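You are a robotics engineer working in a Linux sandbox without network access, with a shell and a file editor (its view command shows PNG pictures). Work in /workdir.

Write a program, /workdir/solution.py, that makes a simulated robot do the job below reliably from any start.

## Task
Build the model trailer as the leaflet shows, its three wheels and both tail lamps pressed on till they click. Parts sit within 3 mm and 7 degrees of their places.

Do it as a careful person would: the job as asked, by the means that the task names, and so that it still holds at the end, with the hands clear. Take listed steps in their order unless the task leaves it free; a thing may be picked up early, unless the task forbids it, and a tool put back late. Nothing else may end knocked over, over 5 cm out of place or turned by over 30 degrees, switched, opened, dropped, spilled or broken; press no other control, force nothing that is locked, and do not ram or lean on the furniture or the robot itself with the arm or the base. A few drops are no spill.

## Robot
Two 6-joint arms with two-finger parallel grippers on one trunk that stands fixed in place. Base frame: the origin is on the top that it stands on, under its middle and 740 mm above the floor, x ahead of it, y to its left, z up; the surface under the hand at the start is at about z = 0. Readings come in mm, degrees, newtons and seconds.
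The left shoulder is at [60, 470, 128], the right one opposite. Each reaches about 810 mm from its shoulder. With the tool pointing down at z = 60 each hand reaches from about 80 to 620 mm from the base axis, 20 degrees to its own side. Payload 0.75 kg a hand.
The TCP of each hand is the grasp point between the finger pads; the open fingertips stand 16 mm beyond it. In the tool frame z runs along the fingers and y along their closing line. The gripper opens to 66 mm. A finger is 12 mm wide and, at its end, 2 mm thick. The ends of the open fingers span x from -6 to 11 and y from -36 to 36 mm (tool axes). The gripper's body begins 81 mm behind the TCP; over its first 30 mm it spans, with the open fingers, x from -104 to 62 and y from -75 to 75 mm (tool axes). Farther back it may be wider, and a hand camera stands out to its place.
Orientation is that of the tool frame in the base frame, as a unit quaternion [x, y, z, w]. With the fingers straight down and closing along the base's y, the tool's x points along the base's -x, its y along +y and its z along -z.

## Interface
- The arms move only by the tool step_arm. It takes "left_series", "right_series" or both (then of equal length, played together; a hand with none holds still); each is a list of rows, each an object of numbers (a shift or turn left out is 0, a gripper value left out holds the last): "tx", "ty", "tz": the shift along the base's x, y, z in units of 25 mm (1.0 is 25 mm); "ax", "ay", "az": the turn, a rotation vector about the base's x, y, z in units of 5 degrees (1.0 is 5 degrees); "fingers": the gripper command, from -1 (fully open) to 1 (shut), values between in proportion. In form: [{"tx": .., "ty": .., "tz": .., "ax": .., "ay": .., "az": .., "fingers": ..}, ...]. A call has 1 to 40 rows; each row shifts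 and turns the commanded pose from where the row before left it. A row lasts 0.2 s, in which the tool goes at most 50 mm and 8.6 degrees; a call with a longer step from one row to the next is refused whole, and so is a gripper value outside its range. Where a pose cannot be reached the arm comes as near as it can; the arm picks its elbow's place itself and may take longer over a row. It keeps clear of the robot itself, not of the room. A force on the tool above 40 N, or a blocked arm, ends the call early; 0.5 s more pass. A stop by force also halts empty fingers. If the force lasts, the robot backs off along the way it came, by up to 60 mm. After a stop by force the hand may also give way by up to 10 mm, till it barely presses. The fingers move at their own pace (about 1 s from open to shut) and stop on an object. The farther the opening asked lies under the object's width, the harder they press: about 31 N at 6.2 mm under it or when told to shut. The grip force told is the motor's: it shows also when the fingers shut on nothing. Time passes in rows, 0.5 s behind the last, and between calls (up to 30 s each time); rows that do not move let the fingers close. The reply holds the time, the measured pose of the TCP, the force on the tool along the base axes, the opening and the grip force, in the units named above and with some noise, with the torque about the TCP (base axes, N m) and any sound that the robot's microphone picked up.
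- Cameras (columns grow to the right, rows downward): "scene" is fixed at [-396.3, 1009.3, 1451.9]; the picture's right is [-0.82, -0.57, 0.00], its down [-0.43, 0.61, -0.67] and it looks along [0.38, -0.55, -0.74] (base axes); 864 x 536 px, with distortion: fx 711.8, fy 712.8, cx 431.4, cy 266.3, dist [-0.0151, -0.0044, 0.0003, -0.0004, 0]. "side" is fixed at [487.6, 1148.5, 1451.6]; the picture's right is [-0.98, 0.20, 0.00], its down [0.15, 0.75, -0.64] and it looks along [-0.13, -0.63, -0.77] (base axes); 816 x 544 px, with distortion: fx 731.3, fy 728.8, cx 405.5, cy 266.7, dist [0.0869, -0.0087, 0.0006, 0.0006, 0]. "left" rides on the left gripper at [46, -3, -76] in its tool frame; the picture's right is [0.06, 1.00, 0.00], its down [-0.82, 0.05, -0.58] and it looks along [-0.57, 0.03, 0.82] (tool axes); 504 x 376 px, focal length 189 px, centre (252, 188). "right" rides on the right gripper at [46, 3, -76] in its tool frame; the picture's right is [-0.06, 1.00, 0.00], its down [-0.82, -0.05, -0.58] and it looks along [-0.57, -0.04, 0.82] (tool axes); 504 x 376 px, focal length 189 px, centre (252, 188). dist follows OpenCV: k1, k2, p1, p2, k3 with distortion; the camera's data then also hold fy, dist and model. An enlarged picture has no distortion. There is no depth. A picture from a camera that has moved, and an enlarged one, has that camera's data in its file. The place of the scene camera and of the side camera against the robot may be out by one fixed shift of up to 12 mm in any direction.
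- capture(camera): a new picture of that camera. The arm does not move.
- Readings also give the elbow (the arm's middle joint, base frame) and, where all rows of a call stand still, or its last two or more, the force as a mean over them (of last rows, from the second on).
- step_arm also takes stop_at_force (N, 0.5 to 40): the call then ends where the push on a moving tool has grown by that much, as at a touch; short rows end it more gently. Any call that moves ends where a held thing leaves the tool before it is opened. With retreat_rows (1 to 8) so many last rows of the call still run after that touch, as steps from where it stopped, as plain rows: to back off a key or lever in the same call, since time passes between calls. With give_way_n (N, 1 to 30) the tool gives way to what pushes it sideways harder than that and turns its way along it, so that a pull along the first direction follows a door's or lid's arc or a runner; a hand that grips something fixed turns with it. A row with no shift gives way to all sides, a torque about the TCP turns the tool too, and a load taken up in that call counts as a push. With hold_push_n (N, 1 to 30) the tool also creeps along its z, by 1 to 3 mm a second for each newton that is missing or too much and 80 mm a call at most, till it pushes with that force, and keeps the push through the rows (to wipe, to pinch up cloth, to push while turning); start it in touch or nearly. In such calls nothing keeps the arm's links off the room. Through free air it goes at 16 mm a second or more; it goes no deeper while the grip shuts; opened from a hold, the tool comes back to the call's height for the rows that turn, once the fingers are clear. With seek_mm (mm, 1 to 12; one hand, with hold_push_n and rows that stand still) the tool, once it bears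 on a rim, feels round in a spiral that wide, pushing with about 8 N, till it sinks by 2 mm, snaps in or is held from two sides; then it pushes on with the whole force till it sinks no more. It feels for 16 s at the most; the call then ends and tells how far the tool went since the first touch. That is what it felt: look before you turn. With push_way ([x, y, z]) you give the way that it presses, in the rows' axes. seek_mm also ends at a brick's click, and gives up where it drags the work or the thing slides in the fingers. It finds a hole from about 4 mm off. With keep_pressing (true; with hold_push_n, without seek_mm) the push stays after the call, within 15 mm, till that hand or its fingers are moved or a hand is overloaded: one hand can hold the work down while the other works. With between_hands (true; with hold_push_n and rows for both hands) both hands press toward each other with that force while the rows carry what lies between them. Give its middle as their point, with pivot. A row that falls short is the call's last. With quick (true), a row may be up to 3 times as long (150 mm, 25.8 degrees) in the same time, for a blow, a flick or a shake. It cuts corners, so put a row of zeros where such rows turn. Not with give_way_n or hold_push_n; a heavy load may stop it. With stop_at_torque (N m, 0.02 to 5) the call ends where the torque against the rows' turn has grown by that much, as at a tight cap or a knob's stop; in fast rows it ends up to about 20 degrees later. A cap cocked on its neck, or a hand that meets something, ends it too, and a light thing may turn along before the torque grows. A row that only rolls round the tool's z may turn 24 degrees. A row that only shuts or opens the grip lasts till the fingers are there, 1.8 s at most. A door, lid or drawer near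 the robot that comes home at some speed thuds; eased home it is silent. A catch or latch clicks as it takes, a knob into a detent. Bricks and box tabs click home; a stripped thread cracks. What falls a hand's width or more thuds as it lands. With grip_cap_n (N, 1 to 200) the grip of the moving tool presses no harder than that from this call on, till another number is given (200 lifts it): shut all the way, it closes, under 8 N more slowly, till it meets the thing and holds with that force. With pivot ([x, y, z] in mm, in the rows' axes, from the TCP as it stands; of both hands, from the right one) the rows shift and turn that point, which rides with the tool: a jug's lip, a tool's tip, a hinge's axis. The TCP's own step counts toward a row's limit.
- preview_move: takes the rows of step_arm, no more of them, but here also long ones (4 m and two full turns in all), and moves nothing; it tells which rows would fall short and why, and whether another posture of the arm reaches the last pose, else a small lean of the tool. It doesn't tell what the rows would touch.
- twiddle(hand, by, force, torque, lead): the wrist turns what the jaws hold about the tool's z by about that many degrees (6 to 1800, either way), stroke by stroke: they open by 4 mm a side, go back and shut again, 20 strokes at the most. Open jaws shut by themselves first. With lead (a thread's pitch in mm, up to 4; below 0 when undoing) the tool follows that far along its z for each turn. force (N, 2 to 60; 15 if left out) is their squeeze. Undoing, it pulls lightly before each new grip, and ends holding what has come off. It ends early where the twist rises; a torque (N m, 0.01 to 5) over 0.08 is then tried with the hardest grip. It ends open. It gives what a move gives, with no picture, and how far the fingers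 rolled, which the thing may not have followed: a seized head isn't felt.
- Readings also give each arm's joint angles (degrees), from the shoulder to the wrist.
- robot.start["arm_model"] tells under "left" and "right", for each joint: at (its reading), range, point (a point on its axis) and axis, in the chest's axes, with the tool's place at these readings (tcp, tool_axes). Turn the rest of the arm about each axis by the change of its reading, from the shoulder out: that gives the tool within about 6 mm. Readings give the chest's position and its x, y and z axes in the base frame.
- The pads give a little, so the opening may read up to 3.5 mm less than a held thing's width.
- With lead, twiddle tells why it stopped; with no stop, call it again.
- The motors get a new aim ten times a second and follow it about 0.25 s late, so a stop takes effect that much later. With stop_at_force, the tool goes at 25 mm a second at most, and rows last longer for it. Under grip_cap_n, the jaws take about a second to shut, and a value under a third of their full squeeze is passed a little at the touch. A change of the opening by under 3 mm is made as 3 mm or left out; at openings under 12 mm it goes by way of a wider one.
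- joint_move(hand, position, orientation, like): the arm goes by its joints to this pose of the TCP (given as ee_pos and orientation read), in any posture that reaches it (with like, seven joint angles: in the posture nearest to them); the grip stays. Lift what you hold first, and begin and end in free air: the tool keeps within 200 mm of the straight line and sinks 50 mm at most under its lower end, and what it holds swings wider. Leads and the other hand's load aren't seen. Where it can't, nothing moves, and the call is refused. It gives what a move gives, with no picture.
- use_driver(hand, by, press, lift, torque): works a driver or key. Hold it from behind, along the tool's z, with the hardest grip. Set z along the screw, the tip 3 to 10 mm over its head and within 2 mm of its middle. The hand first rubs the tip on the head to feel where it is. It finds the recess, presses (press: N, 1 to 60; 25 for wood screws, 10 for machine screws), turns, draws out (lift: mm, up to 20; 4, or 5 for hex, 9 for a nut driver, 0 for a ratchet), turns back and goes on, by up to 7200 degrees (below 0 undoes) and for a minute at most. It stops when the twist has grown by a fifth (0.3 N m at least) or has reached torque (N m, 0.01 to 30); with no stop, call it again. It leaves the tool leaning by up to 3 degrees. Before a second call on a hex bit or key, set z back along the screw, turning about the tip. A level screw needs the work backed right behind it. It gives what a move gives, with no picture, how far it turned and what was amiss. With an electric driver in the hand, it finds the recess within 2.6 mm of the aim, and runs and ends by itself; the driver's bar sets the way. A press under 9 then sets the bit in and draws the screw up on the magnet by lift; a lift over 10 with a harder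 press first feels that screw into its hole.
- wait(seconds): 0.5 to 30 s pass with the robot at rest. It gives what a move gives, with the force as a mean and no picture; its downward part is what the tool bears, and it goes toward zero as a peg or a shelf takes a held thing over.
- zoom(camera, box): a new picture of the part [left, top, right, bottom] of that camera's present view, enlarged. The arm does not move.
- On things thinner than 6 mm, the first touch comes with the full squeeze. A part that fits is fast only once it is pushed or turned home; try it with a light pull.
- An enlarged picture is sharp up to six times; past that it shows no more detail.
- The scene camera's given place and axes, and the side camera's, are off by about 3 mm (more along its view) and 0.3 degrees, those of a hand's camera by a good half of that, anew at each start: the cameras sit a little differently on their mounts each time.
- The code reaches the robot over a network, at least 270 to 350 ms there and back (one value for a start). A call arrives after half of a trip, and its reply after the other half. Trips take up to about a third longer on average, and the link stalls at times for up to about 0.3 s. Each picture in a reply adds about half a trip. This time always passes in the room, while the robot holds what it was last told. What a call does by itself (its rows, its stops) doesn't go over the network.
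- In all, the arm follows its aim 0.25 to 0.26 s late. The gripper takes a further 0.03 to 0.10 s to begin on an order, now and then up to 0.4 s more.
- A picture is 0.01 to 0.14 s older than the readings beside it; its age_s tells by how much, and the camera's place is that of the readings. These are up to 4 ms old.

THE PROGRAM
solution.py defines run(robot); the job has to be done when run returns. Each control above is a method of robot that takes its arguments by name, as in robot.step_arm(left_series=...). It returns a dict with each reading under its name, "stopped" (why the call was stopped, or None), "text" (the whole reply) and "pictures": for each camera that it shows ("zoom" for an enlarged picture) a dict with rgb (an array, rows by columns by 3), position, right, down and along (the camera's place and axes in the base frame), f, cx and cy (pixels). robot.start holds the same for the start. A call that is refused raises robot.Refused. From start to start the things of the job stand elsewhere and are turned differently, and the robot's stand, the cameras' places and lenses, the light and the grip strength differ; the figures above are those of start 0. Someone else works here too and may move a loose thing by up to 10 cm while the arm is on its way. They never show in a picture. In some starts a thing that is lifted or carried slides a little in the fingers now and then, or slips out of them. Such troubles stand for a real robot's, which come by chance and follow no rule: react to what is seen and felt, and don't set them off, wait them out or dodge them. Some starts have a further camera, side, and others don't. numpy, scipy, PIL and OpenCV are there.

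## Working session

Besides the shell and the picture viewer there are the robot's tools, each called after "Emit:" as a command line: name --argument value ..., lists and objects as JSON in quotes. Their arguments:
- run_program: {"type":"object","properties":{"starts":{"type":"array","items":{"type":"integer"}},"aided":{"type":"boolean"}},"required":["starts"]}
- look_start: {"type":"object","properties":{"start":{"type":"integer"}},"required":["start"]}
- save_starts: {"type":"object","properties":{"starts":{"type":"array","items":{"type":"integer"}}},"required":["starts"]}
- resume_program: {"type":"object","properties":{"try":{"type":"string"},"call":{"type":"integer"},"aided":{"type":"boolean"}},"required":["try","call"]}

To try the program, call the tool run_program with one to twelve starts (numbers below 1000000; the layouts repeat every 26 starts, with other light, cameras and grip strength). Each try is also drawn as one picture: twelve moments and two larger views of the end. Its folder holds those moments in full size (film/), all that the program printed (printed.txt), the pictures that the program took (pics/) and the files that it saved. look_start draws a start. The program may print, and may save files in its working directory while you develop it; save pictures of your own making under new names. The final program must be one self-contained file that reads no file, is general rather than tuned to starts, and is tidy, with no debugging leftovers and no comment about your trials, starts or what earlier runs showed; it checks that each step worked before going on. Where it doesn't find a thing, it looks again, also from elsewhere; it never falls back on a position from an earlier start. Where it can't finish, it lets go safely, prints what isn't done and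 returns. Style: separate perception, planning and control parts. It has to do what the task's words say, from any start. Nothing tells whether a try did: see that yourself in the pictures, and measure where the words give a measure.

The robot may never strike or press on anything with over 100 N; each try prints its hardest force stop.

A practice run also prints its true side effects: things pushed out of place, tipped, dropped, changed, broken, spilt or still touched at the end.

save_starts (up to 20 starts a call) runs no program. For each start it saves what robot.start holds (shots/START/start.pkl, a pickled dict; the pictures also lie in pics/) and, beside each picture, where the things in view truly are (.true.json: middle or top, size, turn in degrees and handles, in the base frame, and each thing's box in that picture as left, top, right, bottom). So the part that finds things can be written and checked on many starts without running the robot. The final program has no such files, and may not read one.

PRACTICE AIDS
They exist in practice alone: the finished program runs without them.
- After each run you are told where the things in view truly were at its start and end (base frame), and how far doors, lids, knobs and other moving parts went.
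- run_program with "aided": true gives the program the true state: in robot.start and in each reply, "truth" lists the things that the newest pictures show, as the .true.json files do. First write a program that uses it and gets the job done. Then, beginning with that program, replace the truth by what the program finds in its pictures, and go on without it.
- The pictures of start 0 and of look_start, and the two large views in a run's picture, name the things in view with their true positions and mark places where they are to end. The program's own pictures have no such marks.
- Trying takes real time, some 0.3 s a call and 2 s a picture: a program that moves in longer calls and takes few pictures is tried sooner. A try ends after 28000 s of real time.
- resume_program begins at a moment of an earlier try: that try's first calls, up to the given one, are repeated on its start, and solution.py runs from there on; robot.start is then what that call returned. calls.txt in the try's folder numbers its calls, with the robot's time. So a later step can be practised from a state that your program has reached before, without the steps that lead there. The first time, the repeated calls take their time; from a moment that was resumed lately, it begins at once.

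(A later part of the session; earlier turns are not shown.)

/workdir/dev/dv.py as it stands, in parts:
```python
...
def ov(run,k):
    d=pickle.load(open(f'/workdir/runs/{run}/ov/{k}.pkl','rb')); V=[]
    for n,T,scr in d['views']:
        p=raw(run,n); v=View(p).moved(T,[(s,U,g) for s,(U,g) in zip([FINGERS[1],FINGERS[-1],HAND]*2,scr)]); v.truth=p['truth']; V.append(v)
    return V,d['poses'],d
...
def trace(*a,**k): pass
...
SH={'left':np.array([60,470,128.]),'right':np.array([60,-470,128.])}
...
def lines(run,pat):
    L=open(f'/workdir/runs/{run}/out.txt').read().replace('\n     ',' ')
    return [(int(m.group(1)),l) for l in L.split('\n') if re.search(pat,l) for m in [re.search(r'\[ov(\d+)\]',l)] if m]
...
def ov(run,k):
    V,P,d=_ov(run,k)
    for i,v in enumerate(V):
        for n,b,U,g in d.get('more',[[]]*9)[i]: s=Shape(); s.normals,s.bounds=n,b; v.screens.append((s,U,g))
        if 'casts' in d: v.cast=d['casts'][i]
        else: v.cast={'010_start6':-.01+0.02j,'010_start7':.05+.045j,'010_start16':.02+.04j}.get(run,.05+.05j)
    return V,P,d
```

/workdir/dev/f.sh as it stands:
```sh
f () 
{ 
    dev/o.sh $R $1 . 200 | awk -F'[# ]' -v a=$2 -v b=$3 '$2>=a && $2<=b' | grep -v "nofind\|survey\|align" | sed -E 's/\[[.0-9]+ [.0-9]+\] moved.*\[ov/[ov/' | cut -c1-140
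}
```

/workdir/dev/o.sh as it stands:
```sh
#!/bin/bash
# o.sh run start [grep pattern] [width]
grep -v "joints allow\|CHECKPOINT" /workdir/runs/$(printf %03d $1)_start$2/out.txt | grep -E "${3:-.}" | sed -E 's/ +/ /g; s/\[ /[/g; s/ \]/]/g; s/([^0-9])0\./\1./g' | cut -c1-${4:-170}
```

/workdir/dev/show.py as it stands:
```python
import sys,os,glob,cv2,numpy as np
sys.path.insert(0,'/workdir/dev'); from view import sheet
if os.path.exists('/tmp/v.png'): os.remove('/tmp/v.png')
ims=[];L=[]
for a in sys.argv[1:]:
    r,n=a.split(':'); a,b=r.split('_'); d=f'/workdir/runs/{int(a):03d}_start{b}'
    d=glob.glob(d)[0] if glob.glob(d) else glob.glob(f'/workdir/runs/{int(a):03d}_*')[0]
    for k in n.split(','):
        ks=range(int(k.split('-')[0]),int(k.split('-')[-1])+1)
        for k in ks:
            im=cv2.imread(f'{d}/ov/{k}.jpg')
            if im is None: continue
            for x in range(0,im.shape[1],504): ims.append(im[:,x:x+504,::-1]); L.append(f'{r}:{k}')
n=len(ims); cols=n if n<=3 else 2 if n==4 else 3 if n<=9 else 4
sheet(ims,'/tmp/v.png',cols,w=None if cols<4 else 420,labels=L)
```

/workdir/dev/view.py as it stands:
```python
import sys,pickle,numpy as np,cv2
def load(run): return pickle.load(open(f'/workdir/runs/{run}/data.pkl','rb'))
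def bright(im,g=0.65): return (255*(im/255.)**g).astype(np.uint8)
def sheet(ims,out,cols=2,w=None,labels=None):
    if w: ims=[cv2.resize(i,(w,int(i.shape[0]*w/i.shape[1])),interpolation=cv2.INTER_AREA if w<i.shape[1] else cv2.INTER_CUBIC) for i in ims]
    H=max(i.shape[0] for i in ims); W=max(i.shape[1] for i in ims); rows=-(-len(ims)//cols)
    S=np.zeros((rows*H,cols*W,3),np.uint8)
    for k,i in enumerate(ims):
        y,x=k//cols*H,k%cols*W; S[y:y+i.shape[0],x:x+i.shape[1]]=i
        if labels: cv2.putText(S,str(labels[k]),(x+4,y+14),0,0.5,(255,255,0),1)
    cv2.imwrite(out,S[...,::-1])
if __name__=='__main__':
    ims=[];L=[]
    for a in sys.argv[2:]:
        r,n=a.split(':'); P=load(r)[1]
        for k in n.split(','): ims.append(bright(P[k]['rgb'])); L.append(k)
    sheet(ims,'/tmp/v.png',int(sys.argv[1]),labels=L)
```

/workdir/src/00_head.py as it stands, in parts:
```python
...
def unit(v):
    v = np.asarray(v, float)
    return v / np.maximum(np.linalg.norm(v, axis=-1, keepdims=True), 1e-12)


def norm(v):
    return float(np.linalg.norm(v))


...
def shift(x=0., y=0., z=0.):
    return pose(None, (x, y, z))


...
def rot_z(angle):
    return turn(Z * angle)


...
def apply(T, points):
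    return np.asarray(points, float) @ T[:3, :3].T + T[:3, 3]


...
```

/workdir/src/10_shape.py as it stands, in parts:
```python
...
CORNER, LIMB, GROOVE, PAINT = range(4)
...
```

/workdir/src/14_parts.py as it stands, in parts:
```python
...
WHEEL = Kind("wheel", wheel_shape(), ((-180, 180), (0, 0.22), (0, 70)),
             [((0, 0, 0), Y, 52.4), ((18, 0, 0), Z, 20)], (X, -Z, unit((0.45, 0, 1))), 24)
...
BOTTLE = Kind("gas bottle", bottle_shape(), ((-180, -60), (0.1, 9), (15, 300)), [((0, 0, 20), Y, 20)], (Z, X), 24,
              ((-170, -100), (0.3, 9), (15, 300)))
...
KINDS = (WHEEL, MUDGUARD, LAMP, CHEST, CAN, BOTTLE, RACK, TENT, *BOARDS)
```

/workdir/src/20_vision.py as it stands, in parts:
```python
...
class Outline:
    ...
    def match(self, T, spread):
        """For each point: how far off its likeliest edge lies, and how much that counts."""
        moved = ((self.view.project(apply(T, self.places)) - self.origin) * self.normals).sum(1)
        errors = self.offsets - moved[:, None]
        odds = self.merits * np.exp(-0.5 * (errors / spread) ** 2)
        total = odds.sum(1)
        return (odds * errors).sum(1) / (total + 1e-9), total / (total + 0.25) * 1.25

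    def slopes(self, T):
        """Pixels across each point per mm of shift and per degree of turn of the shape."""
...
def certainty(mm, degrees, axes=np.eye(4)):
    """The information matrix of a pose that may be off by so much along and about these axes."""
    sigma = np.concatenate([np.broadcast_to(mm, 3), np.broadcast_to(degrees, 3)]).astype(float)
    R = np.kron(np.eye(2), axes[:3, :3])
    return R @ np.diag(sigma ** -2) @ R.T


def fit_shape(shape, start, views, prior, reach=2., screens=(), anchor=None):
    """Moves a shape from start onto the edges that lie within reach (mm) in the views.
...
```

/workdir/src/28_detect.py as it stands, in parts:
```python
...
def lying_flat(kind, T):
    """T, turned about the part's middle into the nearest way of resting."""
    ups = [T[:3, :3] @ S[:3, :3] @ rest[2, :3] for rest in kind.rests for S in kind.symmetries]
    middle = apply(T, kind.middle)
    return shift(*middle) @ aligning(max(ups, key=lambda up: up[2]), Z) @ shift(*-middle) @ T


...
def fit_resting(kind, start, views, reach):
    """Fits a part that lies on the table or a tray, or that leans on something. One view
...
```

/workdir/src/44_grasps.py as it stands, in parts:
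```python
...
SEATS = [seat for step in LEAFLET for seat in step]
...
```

```bash
cd /workdir; cat > dev/ent.py <<'EOF'
import re,sys,glob,collections,numpy as np
def nums(s): return [float(x) for x in re.findall(r'-?\d+\.?\d*',s)]
D=collections.defaultdict(list)
for f in sorted(glob.glob(f'/workdir/runs/{int(sys.argv[1]):03d}_start*/out.txt')):
    st=f.split('start')[1].split('/')[0]; g=[]
    for l in open(f).read().replace('\n     ',' ').split('\n'):
        if ' gauge ' in l: g.append(nums(re.search(r'off \[(.*?)\]',l).group(1)))
        m=re.search(r'ENTER (.*) (\d) sunk (\S+)',l)
        if m: D[re.sub('left |right |front |rear ','',m.group(1))].append((st,int(m.group(2)),float(m.group(3)),g[-2],g[-1]))
for k,v in D.items():
    seq=[]
    for st,a,s,b,c in v:
        if a==0: seq.append([])
        seq[-1].append(s)
    print(k,len(seq),'tries',len(v),' '.join('/'.join('%.1f'%x for x in s) for s in seq))
    if len(sys.argv)>2 and re.search(sys.argv[2],k):
        for st,a,s,b,c in v: print('   ',st,a,' '.join('%5.1f'%x for x in b),'|',' '.join('%5.1f'%x for x in c))
EOF
python dev/ent.py 21 "rack|side board"
```

```text
wheel 15 tries 21 4.6 -0.1/6.7 4.9 -0.1/1.4/0.5/0.2 5.5 6.8 7.4 4.5 6.0 1.4/4.4 6.8 5.4 -0.1/6.7 5.9 6.9
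mudguard 14 tries 15 6.6 7.1 7.1 6.3 6.4 4.7 5.3 1.2/7.0 3.9 6.9 5.6 4.4 7.4 3.3
tail lamp 14 tries 25 1.8/7.3 6.0 6.9 2.6/2.6/2.7/2.6 -5.8/-5.1/8.2 1.7/7.2 5.2 5.6 7.2 4.0 2.1/7.2 1.7/7.1 1.9/7.2 1.4/7.0
tool chest 7 tries 8 1.9/4.4 3.8 5.3 3.8 3.7 4.8 5.8
jerry can 14 tries 20 6.8 2.2/2.4/2.2/10.4 2.6/6.5 2.5/10.1 4.8 3.9 2.4/9.1 4.7 5.5 4.7 6.0 5.6 5.7 10.5
gas bottle 7 tries 10 0.7/8.8 4.2 1.5/9.5 8.3 5.4 1.4/9.9 3.6
spare wheel 7 tries 8 4.6 2.9/7.6 6.5 6.4 4.8 6.8 6.0
side board 15 tries 16 6.0 5.5 5.9 1.9/8.3 6.0 6.9 5.7 7.8 5.2 5.4 3.6 5.3 5.8 6.6 3.9
    1 0  -0.1   0.1  32.7  -0.5  -0.1   0.2 |  -0.4   0.3  26.0  -0.9  -0.2  -0.2
    1 0  -0.0  -0.5  32.7  -0.1   0.1   0.1 |  -0.4   0.5  26.5  -0.4  -0.2  -0.2
    13 0  -0.5  -0.7  33.1   0.1   0.1  -0.0 |   0.3   0.1  26.1  -0.4  -0.4   0.1
    13 0   0.8  -0.1  33.2  -0.2  -0.1  -0.1 |  -2.2   1.0  30.1  -0.4   1.5  -0.3
    13 1   0.5   0.5  36.5   0.3   1.4  -0.1 |   0.1  -0.2  23.7  -0.9   1.1  -0.1
    2 0  -0.1  -0.3  32.2  -0.3   0.0   0.2 |  -0.2   0.5  25.9  -0.7  -0.2  -0.0
    2 0  -0.2   0.6  34.2   0.1   0.2   0.2 |  -0.2   0.6  25.1  -0.5  -0.1  -0.1
    5 0  -0.1   0.2  32.7   0.2  -0.2  -0.1 |   0.4   0.6  26.3  -0.5  -0.5   0.1
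    5 0  -0.6  -0.5  32.9  -0.3   0.2  -0.3 |   0.2   0.5  24.2  -0.8  -0.3  -0.1
    6 0   0.2  -0.4  32.1  -0.1  -0.1  -0.1 |   0.2   0.3  26.8  -0.7  -0.4  -0.1
    6 0   0.1   0.8  32.2  -0.1  -0.2   0.1 |  -0.1  -0.2  26.6  -0.8  -0.3  -0.1
    8 0 -14.6   0.1  35.3  -0.7   9.8  -0.1 |  -3.2  -0.0  28.4  -0.9   9.4   0.0
    8 0  -0.1  -0.2  32.4  -0.3   0.1  -0.1 |  -0.2   0.2  26.7  -0.6  -0.2  -0.0
    8 0  -0.1  -0.4  31.0  -0.9   0.0  -0.0 |   0.5   0.2  26.1  -0.6  -0.4  -0.0
    9 0  -0.3   0.6  33.7   0.1   0.1  -0.2 |  -0.3  -0.3  25.4  -1.0  -0.3   0.1
    9 0  -0.3  -0.5  32.0  -0.3  -0.1   0.0 |  -0.1   0.6  28.1  -0.1  -0.2  -0.1
end board 14 tries 19 2.7/5.4 7.7 4.7 6.0 1.3/5.2 5.1 3.9 5.6 2.8/6.7 6.2 6.2 6.2 0.8/9.5 0.8/9.2
roof rack 8 tries 19 1.4/1.2/3.0/1.5 0.2/1.6/2.0/1.8 1.2/3.4 0.7/3.7 1.5/5.2 6.7 1.3/3.5 1.4/3.4
    1 0   0.0   0.4  15.6  -0.1  -0.1  -0.1 |  -0.8  -0.5  10.6   0.0  -0.3  -0.3
    1 1   0.3   1.8  13.3   0.4  -0.7  -0.2 |  -0.6  -0.9  10.8   0.2  -0.3  -0.1
    1 2   0.2  -0.8  16.2  -0.0  -0.3   0.2 |  -0.4  -0.3   9.0   0.2  -0.5  -0.1
    1 3  -0.2   0.5  12.1   0.6  -0.5   0.2 |  -0.5  -0.5  10.5   0.2  -0.4  -0.1
    1 0   0.1   0.7  13.8  -0.1  -0.0  -0.0 |  -0.7  -1.4  11.8  -0.0  -0.0   0.0
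    1 1   0.1   0.3  13.9   0.4  -0.3  -0.2 |  -0.5  -0.7  10.4   0.3  -0.3  -0.3
    1 2  -0.3  -0.2  12.1   0.3  -0.3  -0.2 |  -0.3   0.2  10.0   0.4  -0.6   0.1
    1 3  -0.3   0.2  12.1   0.4  -0.5  -0.1 |  -0.6   0.3  10.2   0.7  -0.4   0.1
    13 0   0.3   0.0  13.2   0.5  -0.7  -0.1 |  -0.6  -0.4  10.8   0.7  -0.3  -0.1
    13 1   0.2   0.0  15.4   0.2  -0.0   0.2 |  -0.1  -0.5   8.6   0.4  -0.5  -0.1
    2 0   0.1  -1.1  14.0  -0.0   0.0   0.4 |  -1.4  -1.1  11.3  -0.0  -0.1  -0.1
    2 1   0.4   0.2  16.2   0.3  -0.4   0.1 |  -0.3  -0.4   8.3   0.4  -0.7   0.1
    5 0   0.4   0.2  12.3   0.4  -0.3  -0.1 |  -0.8  -0.5  10.5   0.2  -0.1  -0.0
    5 1  -0.9   0.4  16.1  -0.1   0.2   0.1 |   0.1  -0.3   6.8   0.4  -0.7  -0.0
    6 0  -0.8   1.0  14.1   0.5  -0.0   0.2 |  -0.5  -0.2   5.3   0.5  -0.5  -0.1
    8 0   0.1  -0.3  13.9  -0.0  -0.0  -0.0 |  -1.1  -0.5  10.7   0.4  -0.1  -0.1
    8 1   0.0   0.0  12.6   0.4  -0.3   0.1 |  -0.0   0.6   8.5   0.2  -0.4  -0.2
    9 0   0.3  -0.2  16.7  -0.4  -0.0  -0.0 |  -1.1  -0.6  10.6   0.3   0.0   0.0
    9 1   0.2   1.0  13.3   0.2  -0.5  -0.0 |  -0.3  -0.6   8.6   0.1  -1.0  -0.1
tent case 8 tries 11 2.9 2.7 4.7 3.5 4.8 2.1/4.5 2.3/4.8 1.8/5.2
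```

```bash
cd /workdir; cat > dev/drift.py <<'EOF'
exec(open('/workdir/dev/dv.py').read())
def nums(s): return np.array([float(x) for x in re.findall(r'-?\d+\.?\d*',s)])
SN={s.name:s for s in SEATS}; R=[]
for f in sorted(glob.glob(f'/workdir/runs/{int(sys.argv[1]):03d}_start*/out.txt')):
    st=f.split('start')[1].split('/')[0]; g=[]
    for l in open(f).read().replace('\n     ',' ').split('\n'):
        m=re.search(r'=== plan .* (left|right) \d',l)
        if m: arm=m.group(1)
        if ' gauge ' in l: g.append(nums(re.search(r'off \[(.*?)\]',l).group(1)))
        m=re.search(r'ENTER (.*) (\d) sunk (\S+)',l)
        if m:
            seat=SN[m.group(1)]; T=shift(243,22)@rot_z(180)@seat.T; r=unit((T[:3,3]-SH[arm])*(1,1,0)); t=np.cross(Z,r)*(1 if arm=='left' else -1)
            a=T[:3,:3]@(g[-1][:3]*(1,1,0)); b=T[:3,:3]@(g[-2][:3]*(1,1,0))
            if norm(g[-1][3:])<5: R.append((seat.kind.name+('S' if seat.sideways else ''),arm,st,int(m.group(2)),float(m.group(3)),b@r,b@t,b[2],a@r,a@t,a[2],g[-2][2]-seat.depth))
for r in sorted(R):
    if r[4]<2.95: print('%-11s %-5s %3s %d sunk %4.1f  before %5.1f %5.1f %5.1f after %5.1f %5.1f %5.1f gap %.1f'%r)
for arm in SH:
  for ok in (0,1):
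    A=np.array([r[5:11] for r in R if r[1]==arm and (r[4]>=2.95)==ok and r[0]!='wheelS']); print(arm,ok,len(A),A.mean(0),A.std(0))
EOF
python dev/drift.py 21
```

```text
gas bottle  right   1 0 sunk  0.7  before  -0.7  -0.2   0.0 after   1.8   0.1   0.0 gap 0.8
gas bottle  right   2 0 sunk  1.5  before  -0.7   0.1   0.0 after   0.8  -0.0   0.0 gap 0.0
gas bottle  right   8 0 sunk  1.4  before  -0.9  -0.1   0.0 after   1.0   0.3   0.0 gap 0.7
jerry can   right   1 0 sunk  2.2  before  -0.9  -0.2   0.0 after   1.4   0.2   0.0 gap 1.2
jerry can   right   1 1 sunk  2.4  before   0.1   0.0   0.0 after   1.2   0.1   0.0 gap 0.7
jerry can   right   1 2 sunk  2.2  before   0.0  -0.1   0.0 after   1.4   0.1   0.0 gap 1.4
jerry can   right  13 0 sunk  2.5  before   1.3   0.4   0.0 after   1.0   0.2   0.0 gap 2.0
jerry can   right  13 0 sunk  2.6  before   0.6   0.3   0.0 after   0.5   0.1   0.0 gap 1.0
jerry can   right   5 0 sunk  2.4  before   0.2  -0.2   0.0 after   1.1   0.1   0.0 gap -1.2
long board  left   13 0 sunk  1.9  before  -0.3  -0.7   0.0 after   1.7   1.8   0.0 gap 1.2
mudguard    left    5 0 sunk  1.2  before  -0.4  -0.2   0.0 after   0.3   0.1   0.0 gap -0.6
roof rack   right   1 0 sunk  0.2  before  -0.7   0.2   0.0 after   1.6   0.1   0.0 gap 1.8
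roof rack   right   1 0 sunk  1.4  before  -0.4   0.1   0.0 after   0.7   0.6   0.0 gap 3.6
roof rack   right   1 1 sunk  1.2  before  -1.8   0.3   0.0 after   1.1   0.3   0.0 gap 1.3
roof rack   right   1 1 sunk  1.6  before  -0.3   0.1   0.0 after   0.8   0.2   0.0 gap 1.9
roof rack   right   1 2 sunk  2.0  before   0.3   0.2   0.0 after  -0.0   0.4   0.0 gap 0.1
roof rack   right   1 3 sunk  1.5  before  -0.4   0.4   0.0 after   0.6   0.3   0.0 gap 0.1
roof rack   right   1 3 sunk  1.8  before  -0.1   0.3   0.0 after  -0.1   0.6   0.0 gap 0.1
roof rack   right  13 0 sunk  1.2  before  -0.1  -0.3   0.0 after   0.6   0.4   0.0 gap 1.2
roof rack   right   2 0 sunk  0.7  before   1.0  -0.5   0.0 after   1.5   0.9   0.0 gap 2.0
roof rack   right   5 0 sunk  1.5  before  -0.3  -0.3   0.0 after   0.8   0.6   0.0 gap 0.3
roof rack   right   8 0 sunk  1.3  before   0.3  -0.2   0.0 after   0.9   0.9   0.0 gap 1.9
roof rack   right   9 0 sunk  1.4  before   0.1  -0.3   0.0 after   1.0   0.8   0.0 gap 4.7
short board left    1 0 sunk  2.7  before  -0.2   0.1   0.0 after   0.5   0.0   0.0 gap 1.7
short board left    2 0 sunk  1.3  before  -0.5  -0.7   0.0 after  -0.4   0.6   0.0 gap 0.5
short board left    6 0 sunk  2.8  before   0.5   0.3   0.0 after   0.8  -0.4   0.0 gap 0.7
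short board left    9 0 sunk  0.8  before   0.4  -0.2   0.0 after  -1.2   0.9   0.0 gap 0.3
short board left    9 0 sunk  0.8  before   0.2   0.7   0.0 after   3.1  -0.7   0.0 gap 1.9
tail lamp   left   13 0 sunk -5.8  before   0.3  -2.1   0.0 after   1.3  -2.4   0.0 gap 7.4
tail lamp   left   13 1 sunk -5.1  before   0.6  -2.4   0.0 after   0.9  -2.0   0.0 gap 4.8
tail lamp   right   1 0 sunk  1.8  before   0.4  -0.4   0.0 after   1.0   0.5   0.0 gap 0.3
tail lamp   right   2 0 sunk  1.7  before  -0.6   0.1   0.0 after   1.1   0.8   0.0 gap -1.3
tail lamp   right   6 0 sunk  2.1  before  -0.4  -0.2   0.0 after   0.6   0.3   0.0 gap 1.0
tail lamp   right   8 0 sunk  1.7  before  -0.2  -0.1   0.0 after   0.8   0.6   0.0 gap 1.1
tail lamp   right   8 0 sunk  1.9  before  -0.1   0.0   0.0 after   0.7  -0.1   0.0 gap 1.9
tail lamp   right   9 0 sunk  1.4  before  -0.1   0.3   0.0 after   1.1   0.2   0.0 gap -3.8
tent case   left    1 0 sunk  2.7  before  -0.2   0.5   0.0 after   0.8  -0.7   0.0 gap 0.9
tent case   right   1 0 sunk  2.9  before  -0.3   0.6   0.0 after   0.7  -1.3   0.0 gap -0.1
tent case   right   6 0 sunk  2.1  before   0.7   0.0   0.0 after  -0.1   0.2   0.0 gap 1.8
tent case   right   8 0 sunk  2.3  before  -0.2  -0.2   0.0 after  -0.2   0.3   0.0 gap 0.7
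tent case   right   9 0 sunk  1.8  before  -0.1   0.1   0.0 after  -0.1  -0.3   0.0 gap 2.5
tool chest  right   1 0 sunk  1.9  before  -0.6  -0.2   0.0 after   0.9   0.2   0.0 gap 1.0
wheel       left   13 0 sunk  2.9  before   0.6   0.0   0.0 after  -0.0  -0.1   0.0 gap 0.8
wheelS      left    1 0 sunk -0.1  before  -0.0  -0.0   0.5 after   0.7   2.0   2.6 gap 1.9
wheelS      left   13 0 sunk -0.1  before   0.2   0.5   0.1 after   0.6   1.8   1.0 gap 1.8
wheelS      left   13 1 sunk  1.4  before  -0.0  -0.1  -0.8 after   0.1   0.3  -0.6 gap 2.7
wheelS      left   13 2 sunk  0.5  before   0.0   0.1  -0.2 after   0.3   0.9  -0.5 gap 4.1
wheelS      left    6 0 sunk  1.4  before  -0.1  -0.2   1.0 after   0.0   0.0  -0.6 gap 2.8
wheelS      left    8 0 sunk -0.1  before  -0.2  -0.6   0.3 after   0.4   1.2   2.4 gap 1.7
left 0 11 [ 0.1  -0.42  0.    0.71 -0.25  0.  ] [0.4  0.96 0.   1.07 1.14 0.  ]
left 1 52 [-0.03 -0.02  0.    0.22 -0.04  0.  ] [0.47 0.38 0.   0.31 0.25 0.  ]
right 0 32 [-0.16  0.    0.    0.82  0.28  0.  ] [0.58 0.26 0.   0.49 0.41 0.  ]
right 1 50 [-0.08 -0.06  0.    0.15  0.13  0.  ] [0.57 0.67 0.   0.42 0.3  0.  ]
```

```bash
cd /workdir; R=21; . dev/f.sh; f 1 1085 1100; f 8 860 889; f 13 150 233 | grep -v track; python dev/show.py 21_1:242,243,244 21_8:186,189,191,192
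```

```text
#1089 1642s gauge .84 off [.47 .04 33.38 -.51 1.69 -.07] inhand [.01 -. -.04 -.02 .05 .02] [ov241]
#1094 1650s gauge .81 off [.39 -.33 24.33 -.71 1.2 -.04] inhand [-.71 .09 .89 -.04 -1.62 .12] [ov242]
#1094 1650s ENTER rear end board 0 sunk 7.67 [-.05 .04 -.05]
#1096 1658s push 2 [.1 1.5 8.5] 3.00
#1100 1658s gauge .69 off [4.46 .3 1.81 .02 -6.99 -1.06] inhand [-3.65 .31 2.02 -.22 -6.53 .25] [ov243]
#860 1424s track right .88 477 [-.36 -.06 -.03 .02 .07 -.07] [ov190]
#864 1424s gauge .75 off [1.98 -.37 48.25 .3 -.13 -.28] inhand [.7 -.33 -1.36 .56 .2 -.08] [ov191]
#869 1430s gauge .75 off [1.17 .64 37.01 .28 6.22 .07] inhand [-.13 .04 -.03 -.05 -6.05 -.1] [ov192]
#874 1433s gauge .74 off [1.32 .44 33.67 -.28 8.63 -.02] inhand [-.06 .11 .23 -.12 -2.43 -.01] [ov193]
#879 1437s gauge .75 off [1.33 .39 33.36 -.4 8.85 .05] inhand [.67 -.04 .32 .04 -.07 .06] [ov194]
#884 1440s gauge .90 off [-14.59 .1 35.29 -.71 9.85 -.15] inhand [-12.14 .08 -1.71 -.02 -.08 -.03] [ov195]
#889 1449s gauge .89 off [-3.25 -.02 28.36 -.9 9.4 .01] inhand [-1.36 -.1 -1.2 .08 -3.64 .05] [ov196]
#889 1449s ENTER left side board 0 sunk 3.64 [.28 .38 .06]
#151 290s inspect left wheel .80 off [-.4 -.71 4.66 .49 -.51 -.] 1.04 [-.39 -.89 4.25 2.43 -1.08 -.] [.95 .93] [ov65]
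#151 290s === plan wheel right wheel left 36.73 20 [-1. . .] [-71. 45. 54. 1. 82. -73.]
#154 302s refit wheel .89 [-.12 .68 .24 -. -.08 .2] bottom 6.24 [ov66]
#157 306s refit wheel .93 [.08 -.2 .56 . .03 -.16] bottom 6.80 [ov67]
#160 313s gripped 19.50 20 miss [.61 -.43 1.12] [.21 -.45 .31] moved [.7 -.89 1.01]
#168 322s gauge .93 off [-2.38 -50.55 17.01 3.33 .06 -.] inhand [-.9 -1.27 -1.26 3.95 2.39 .11] [ov69]
#173 331s gauge 1.07 off [-.49 -.07 12.84 .18 .23 .] inhand [.14 -.03 .38 .14 .07 -.01] [ov70]
#178 339s gauge 1.07 off [-1.87 -1. 11.1 -1.5 -1.46 .] inhand [.01 -.06 -.42 -.11 -1.73 -.12] [ov71]
#178 339s ENTER right wheel 0 sunk -.10 [-.56 4.11 -1.31]
#184 344s gauge .97 off [-1.39 -.97 16.63 -.27 -1.79 .] inhand [.38 -. .29 -.01 -3.23 -.17] [ov72]
#189 347s gauge 1.07 off [-1.29 -1.45 15.84 -.4 -.77 .] inhand [-.33 .07 -.16 -.04 1.57 -.08] [ov73]
#194 351s gauge 1.07 off [.12 .77 13.66 -1.2 .13 .] inhand [-.01 .04 -.14 -.07 -.69 -.11] [ov74]
#199 359s gauge 1.06 off [-.27 .62 9.57 -3.06 -.58 .] inhand [.04 .01 .05 -.12 1.04 -.08] [ov75]
#199 359s ENTER right wheel 1 sunk 1.43 [.15 3.04 -.74]
#205 364s gauge 1.04 off [-.11 .18 15.05 -1.68 -.82 .] inhand [.09 -.01 .12 .03 .52 .02] [ov76]
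#210 373s gauge 1.05 off [-.96 .54 10.52 -4.77 -1.31 .] inhand [-.07 .02 -.1 -.09 .48 -.09] [ov77]
#210 373s ENTER right wheel 2 sunk .48 [-.21 4.77 -1.42]
#216 378s gauge .97 off [-1.23 -.08 16.72 -2.73 -1.26 .] inhand [.29 .01 .05 -.08 -.96 .04] [ov78]
#221 382s gauge 1.04 off [-1.32 -1.43 16.04 -2.97 -.53 .] inhand [-.22 .03 -.09 -.14 .61 -.09] [ov79]
#226 385s gauge 1.02 off [-.64 .7 15.54 -3.29 -.22 .] inhand [-.03 .09 .02 -.27 .48 -.08] [ov80]
#231 394s gauge .99 off [-1.48 .51 10.82 -6.53 -1.94 .] inhand [.37 .01 -.18 -.16 1.32 .03] [ov81]
#231 394s ENTER right wheel 3 sunk .18 [-1.64 4.74 -2.59]
#233 399s TROUBLE the right wheel would not go in
```

View /tmp/v.png

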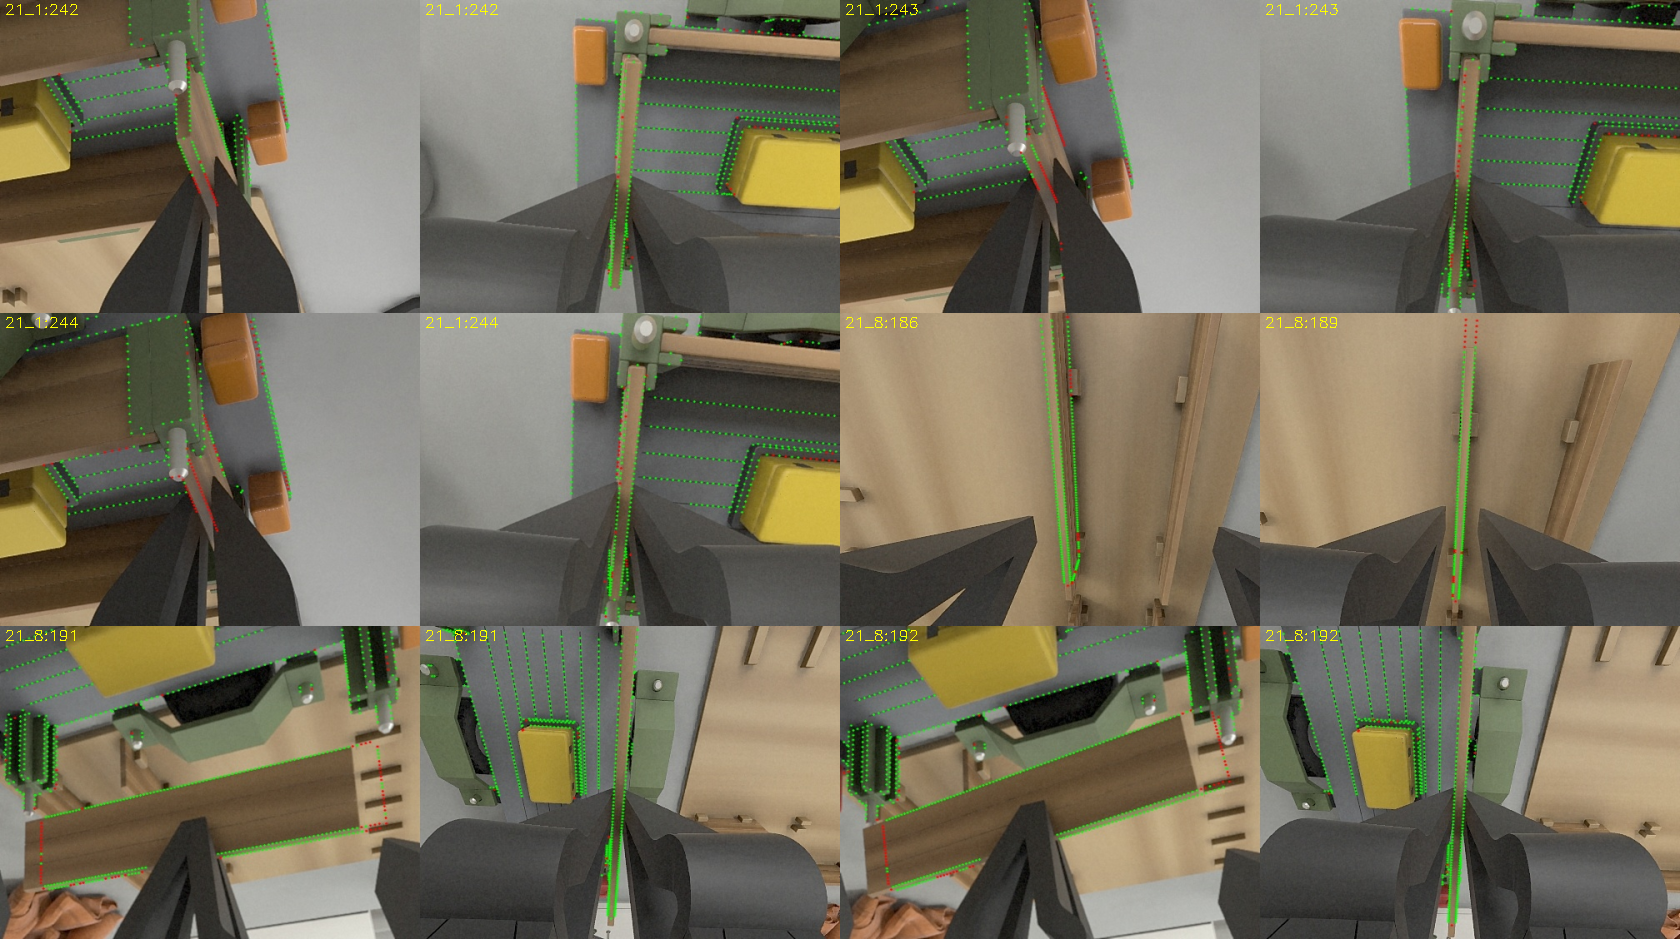

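```bash
cd /workdir; cp -r src /tmp/src_021; cat > /tmp/t6.py <<'EOF'
exec(open('/workdir/dev/dv.py').read())
import collections
KN={k.name:k for k in KINDS}
def weakest(f,eps=0.01):
    A=np.zeros((3,3));B=A.copy()
    for o in f.outlines:
        sc=o.view.f/np.median((apply(f.T,o.places)-o.view.T[:3,3])@o.view.T[:3,2])
        t=o.match(f.T,max(0.7,0.15*sc))[1]; n=unit(o.slopes(f.T)[:,:3]); w=o.weights*np.where(o.crease&(o.kinds==CORNER),0.3,1)
        A+=(n.T*w*t)@n; B+=(n.T*w)@n
    A+=eps*np.trace(A)*np.eye(3); B+=eps*np.trace(B)*np.eye(3)
    return np.linalg.eigvals(np.linalg.solve(B,A)).real.min()/f.outlines[0].shape.clarity
D=collections.defaultdict(list)
for st in (1,2,5,6,8,9,13):
    run=f'021_start{st}'; kind=None
    for l in open(f'/workdir/runs/{run}/out.txt').read().replace('\n     ',' ').split('\n'):
        m=re.search(r'=== plan ('+'|'.join(KN)+')',l)
        if m: held=KN[m.group(1)]
        m=re.search(r's (found|refit|gauge) .*\[ov(\d+)\]',l)
        if not m: continue
        k=int(m.group(2))
        if m.group(1)=='gauge' and k%2 and st!=8: continue
        V,P,d=ov(run,k); kind=held if m.group(1)=='gauge' else KN[d['a'][1]]
        if m.group(1)=='gauge':
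            for v in V: v.doubt=0.3
        f=fit_shape(kind.shape,P[-1],V,certainty(0.1,0.1),0.5)
        if f.count: D[m.group(1),kind.name].append((weakest(f),f.support,f'{st}:{k}'))
for k in sorted(D):
    v=sorted(D[k]); a=np.array([x[:2] for x in v])
    print(k,len(v),'med',np.median(a,0),'low:',' '.join('%.2f/%.2f@%s'%x for x in v[:5]).replace('0.','.'))
EOF
python /tmp/t6.py
```

```text
('found', 'gas bottle') 8 med [1.19 1.2 ] low: .78/.89@9:23 .93/.99@1:24 1.18/1.20@5:155 1.19/1.20@6:24 1.20/1.20@8:21
('found', 'jerry can') 14 med [0.69 0.88] low: .45/.76@8:19 .59/.73@1:23 .60/.92@9:22 .64/.82@2:24 .64/.79@1:22
('found', 'long board') 14 med [0.87 0.9 ] low: .74/.84@2:45 .74/.87@1:46 .76/.88@6:48 .82/.87@8:29 .83/.91@9:48
('found', 'mudguard') 14 med [0.71 0.79] low: .57/.67@1:44 .65/.73@2:35 .67/.76@13:45 .68/.75@5:34 .68/.76@2:34
('found', 'roof rack') 7 med [0.72 0.86] low: .66/.76@9:44 .69/.81@8:22 .70/.84@2:43 .72/.86@13:43 .75/.89@6:45
('found', 'short board') 14 med [0.82 0.86] low: .70/.81@8:35 .77/.83@13:40 .80/.84@2:40 .80/.86@9:40 .80/.85@1:39
('found', 'tail lamp') 16 med [0.88 0.92] low: .16/.55@9:47 .83/.88@13:173 .84/.88@9:176 .85/.92@2:20 .85/.91@1:20
('found', 'tent case') 7 med [0.86 0.93] low: .84/.90@2:29 .85/.90@8:23 .85/.90@9:27 .86/.93@1:28 .87/.93@6:28
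('found', 'tool chest') 7 med [0.72 0.86] low: .54/.79@6:22 .55/.78@2:22 .61/.81@1:21 .72/.86@5:21 .85/.90@8:18
('found', 'wheel') 22 med [0.99 1.04] low: .47/.57@1:186 .82/.94@8:41 .85/.92@8:25 .89/.99@9:30 .90/1.02@13:29
('gauge', 'gas bottle') 32 med [0.89 1.02] low: .43/.82@5:164 .76/.97@13:216 .77/.96@13:218 .79/.93@2:168 .82/.99@5:162
('gauge', 'jerry can') 56 med [0.9  0.97] low: .65/.84@2:154 .70/.86@1:166 .70/.97@1:154 .71/.96@2:150 .73/.94@1:168
('gauge', 'long board') 55 med [0.8  0.86] low: .13/.74@8:192 .19/.75@8:197 .22/.74@8:193 .23/.74@8:191 .25/.75@8:194
('gauge', 'mudguard') 47 med [0.7  0.79] low: .60/.75@6:94 .65/.79@8:78 .65/.78@1:96 .65/.74@6:84 .66/.76@6:88
('gauge', 'roof rack') 48 med [0.87 0.93] low: .71/.81@1:270 .73/.88@1:256 .74/.84@5:234 .74/.87@1:258 .76/.89@1:278
('gauge', 'short board') 66 med [0.76 0.87] low: .26/.69@8:242 .43/.80@2:226 .55/.84@8:239 .56/.81@13:280 .56/.70@1:244
('gauge', 'tail lamp') 77 med [0.82 0.9 ] low: .11/.78@13:158 .15/.73@8:100 .34/.73@13:164 .56/.78@2:118 .59/.81@13:120
('gauge', 'tent case') 35 med [0.74 0.84] low: .64/.73@9:302 .66/.80@8:259 .67/.79@8:264 .68/.82@1:296 .68/.83@1:300
('gauge', 'tool chest') 27 med [0.82 0.85] low: .68/.78@8:130 .72/.76@13:182 .73/.82@8:131 .74/.83@9:184 .75/.83@13:180
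('gauge', 'wheel') 85 med [0.85 1.  ] low: .37/.82@1:198 .37/.81@1:194 .42/.86@1:200 .43/.84@1:196 .65/.86@8:50
('refit', 'gas bottle') 15 med [0.77 1.07] low: .06/.08@5:153 .24/.40@2:157 .25/.40@13:212 .34/.57@1:171 .34/.62@5:157
('refit', 'jerry can') 32 med [0.76 0.89] low: .38/.76@8:159 .43/.83@8:160 .50/.69@6:149 .52/.70@1:150 .55/.66@6:148
('refit', 'long board') 34 med [0.52 0.87] low: .32/.85@8:189 .37/.62@13:247 .38/.87@9:232 .39/.78@8:188 .42/.85@8:186
('refit', 'mudguard') 28 med [0.85 0.9 ] low: .62/.76@8:74 .63/.74@5:87 .66/.76@9:105 .69/.77@13:97 .70/.79@1:78
('refit', 'roof rack') 14 med [0.78 0.89] low: .77/.87@9:285 .77/.90@9:284 .77/.86@13:283 .78/.88@6:226 .78/.87@13:284
('refit', 'short board') 28 med [0.72 0.84] low: .28/.76@2:203 .32/.59@2:202 .39/.83@9:269 .40/.58@13:272 .43/.90@6:200
('refit', 'tail lamp') 47 med [0.94 0.96] low: .26/.60@9:124 .27/.49@9:143 .29/.59@9:123 .62/.80@5:113 .64/.80@2:115
('refit', 'tent case') 16 med [0.81 0.89] low: .65/.84@13:299 .66/.84@9:299 .74/.86@8:256 .78/.89@6:237 .78/.88@6:236
('refit', 'tool chest') 14 med [0.87 0.91] low: .53/.75@5:123 .60/.80@9:179 .83/.88@6:129 .83/.90@13:176 .86/.90@5:124
('refit', 'wheel') 53 med [0.88 0.97] low: .01/.04@1:184 .56/.79@1:189 .57/.81@6:169 .60/.78@8:177 .63/.90@1:188
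```

```bash
cd /workdir; dev/o.sh 21 2 "refit gas"; dev/o.sh 21 13 "refit gas";  dev/o.sh 21 5 "(refit|found) gas"; dev/o.sh 21 1 "ov18[4-9]"; python dev/show.py 21_5:153 21_2:157,203 21_13:212 21_1:186,198 21_8:159,242,100
```

```text
#638 1035s refit gas bottle 1.14 [-.33 -2.14 7.97 1.21 -.26 17.25] bottom 13.76 [ov157]
#641 1039s refit gas bottle 1.15 [-.03 2.25 -5.79 -1.26 -.01 4.17] bottom 8.18 [ov158]
#934 1460s refit gas bottle 1.18 [-1.97 -2.07 7.56 1.28 -.6 -16.41] bottom 13.34 [ov212]
#937 1464s refit gas bottle 1.14 [1.31 1.86 -5.46 -1.25 .6 14.16] bottom 8.12 [ov213]
#57 117s found gas bottle 1.21 [230.74 -322.31 25.] [-. . 1.] [ov24]
#619 970s refit gas bottle .07 [1.57 1.15 .01 -.01 -. .01] bottom 6.01 [ov153]
#634 998s found gas bottle 1.20 [274.37 -290.63 25.02] [. -. 1.] [ov155]
#637 1008s refit gas bottle 1.16 [-2.91 -.17 7.58 .13 -1.32 -17.06] bottom 13.37 [ov157]
#640 1012s refit gas bottle 1.13 [2.77 .01 -6.08 -.11 1.32 15.39] bottom 7.52 [ov158]
#798 1198s refit wheel .05 [14.43 4.63 -6.17 -.77 -.54 -1.63] bottom -.01 [ov184]
#808 1217s track left .88 523 [.01 .4 .05 -.07 -.04 -.06] [ov185]
#812 1223s found wheel 1.10 [304.24 389.87 29.54] [-. -. -1.] [ov186]
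#812 1223s survey left [ov187]
#814 1260s refit wheel .98 [2.51 -1.47 -6.77 -.32 .15 -6.96] bottom 7.10 [ov188]
#817 1264s refit wheel .79 [.51 1.22 -.35 .22 -.1 -4.] bottom 6.83 [ov189]
```

View /tmp/v.png

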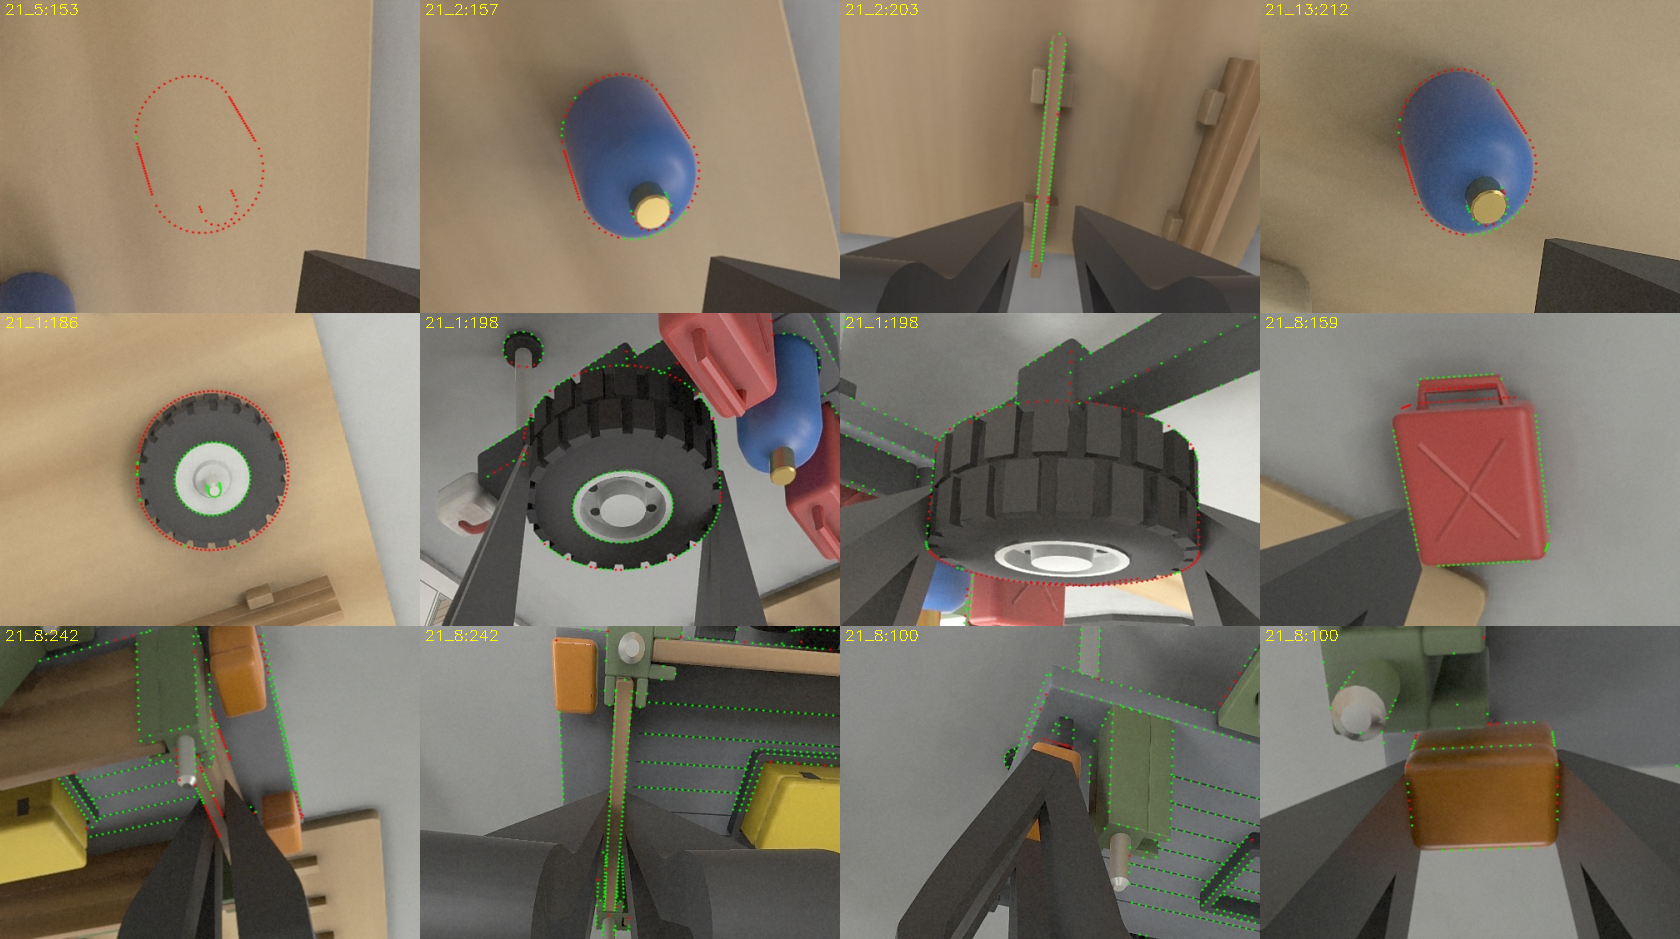

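```bash
cd /workdir; cat > /tmp/t7.py <<'EOF'
exec(open('/workdir/dev/dv.py').read())
_fs=fit_shape
def fit_shape(shape,start,views,prior,reach=2.,*a,**k):
    f=_fs(shape,start,views,prior,reach,*a,**k); g=_fs(shape,f.T,views,certainty(.05,.05),0.5)
    print('  start',start[:3,3],'->',f.T[:3,3],f.T[2,:3],'%.2f again %.2f'%(f.support,g.support),f.count); return f
for run,k,kind,dz in (('021_start2',157,BOTTLE,(-.33,-2.14,7.97)),('021_start1',186,WHEEL,(0,0,0))):
    V,P,d=ov(run,k); T=shift(*-np.array(dz))@lying_flat(kind,P[0]); print(P[0][:3,3],apply(P[0],kind.points)[:,2].min())
    f=fit_resting(kind,T,V,6); print(f.support,f.T[:3,3])
EOF
python /tmp/t7.py
```

```text
[ 234.5  -337.82   13.98] 13.76131074131115
  start [ 234.81 -336.08    6.  ] -> [ 234.59 -335.26    8.04] [-0. -0.  1.] 1.12 again 1.12 104
  start [ 234.66 -331.31    0.  ] -> [ 234.42 -330.1    -0.01] [0. 0. 1.] 0.41 again 0.45 104
  start [ 234.59 -334.23    6.  ] -> [ 234.55 -334.11    6.  ] [-0.  0.  1.] 0.15 again 0.95 104
  start [ 234.49 -338.13   14.  ] -> [ 234.48 -338.16   13.93] [ 0. -0.  1.] 0.96 again 0.23 104
  start [ 234.51 -338.15   13.95] -> [ 234.51 -337.73   13.77] [ 0.02 -0.    1.  ] 1.14 again 0.36 104
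1.1351645287888414 [ 234.51 -337.73   13.77]
[304.24 389.87  24.09] 13.980732110579051
  start [304.24 389.87  24.09] -> [304.47 389.83  23.48] [-0.01 -0.   -1.  ] 1.10 again 0.60 198
  start [308.81 389.21  10.1 ] -> [308.96 389.22  10.1 ] [ 0.  0. -1.] 0.04 again 0.50 200
  start [306.84 389.5   16.1 ] -> [306.86 389.49  16.09] [-0.  0. -1.] 0.97 again 1.08 200
  start [304.22 389.89  24.1 ] -> [304.23 389.87  24.09] [-0.  0. -1.] 1.09 again 0.57 199
  start [304.21 389.86  24.27] -> [304.39 389.83  23.74] [-0.01 -0.   -1.  ] 1.10 again 0.57 200
1.0900467530206794 [304.23 389.87  24.09]
```

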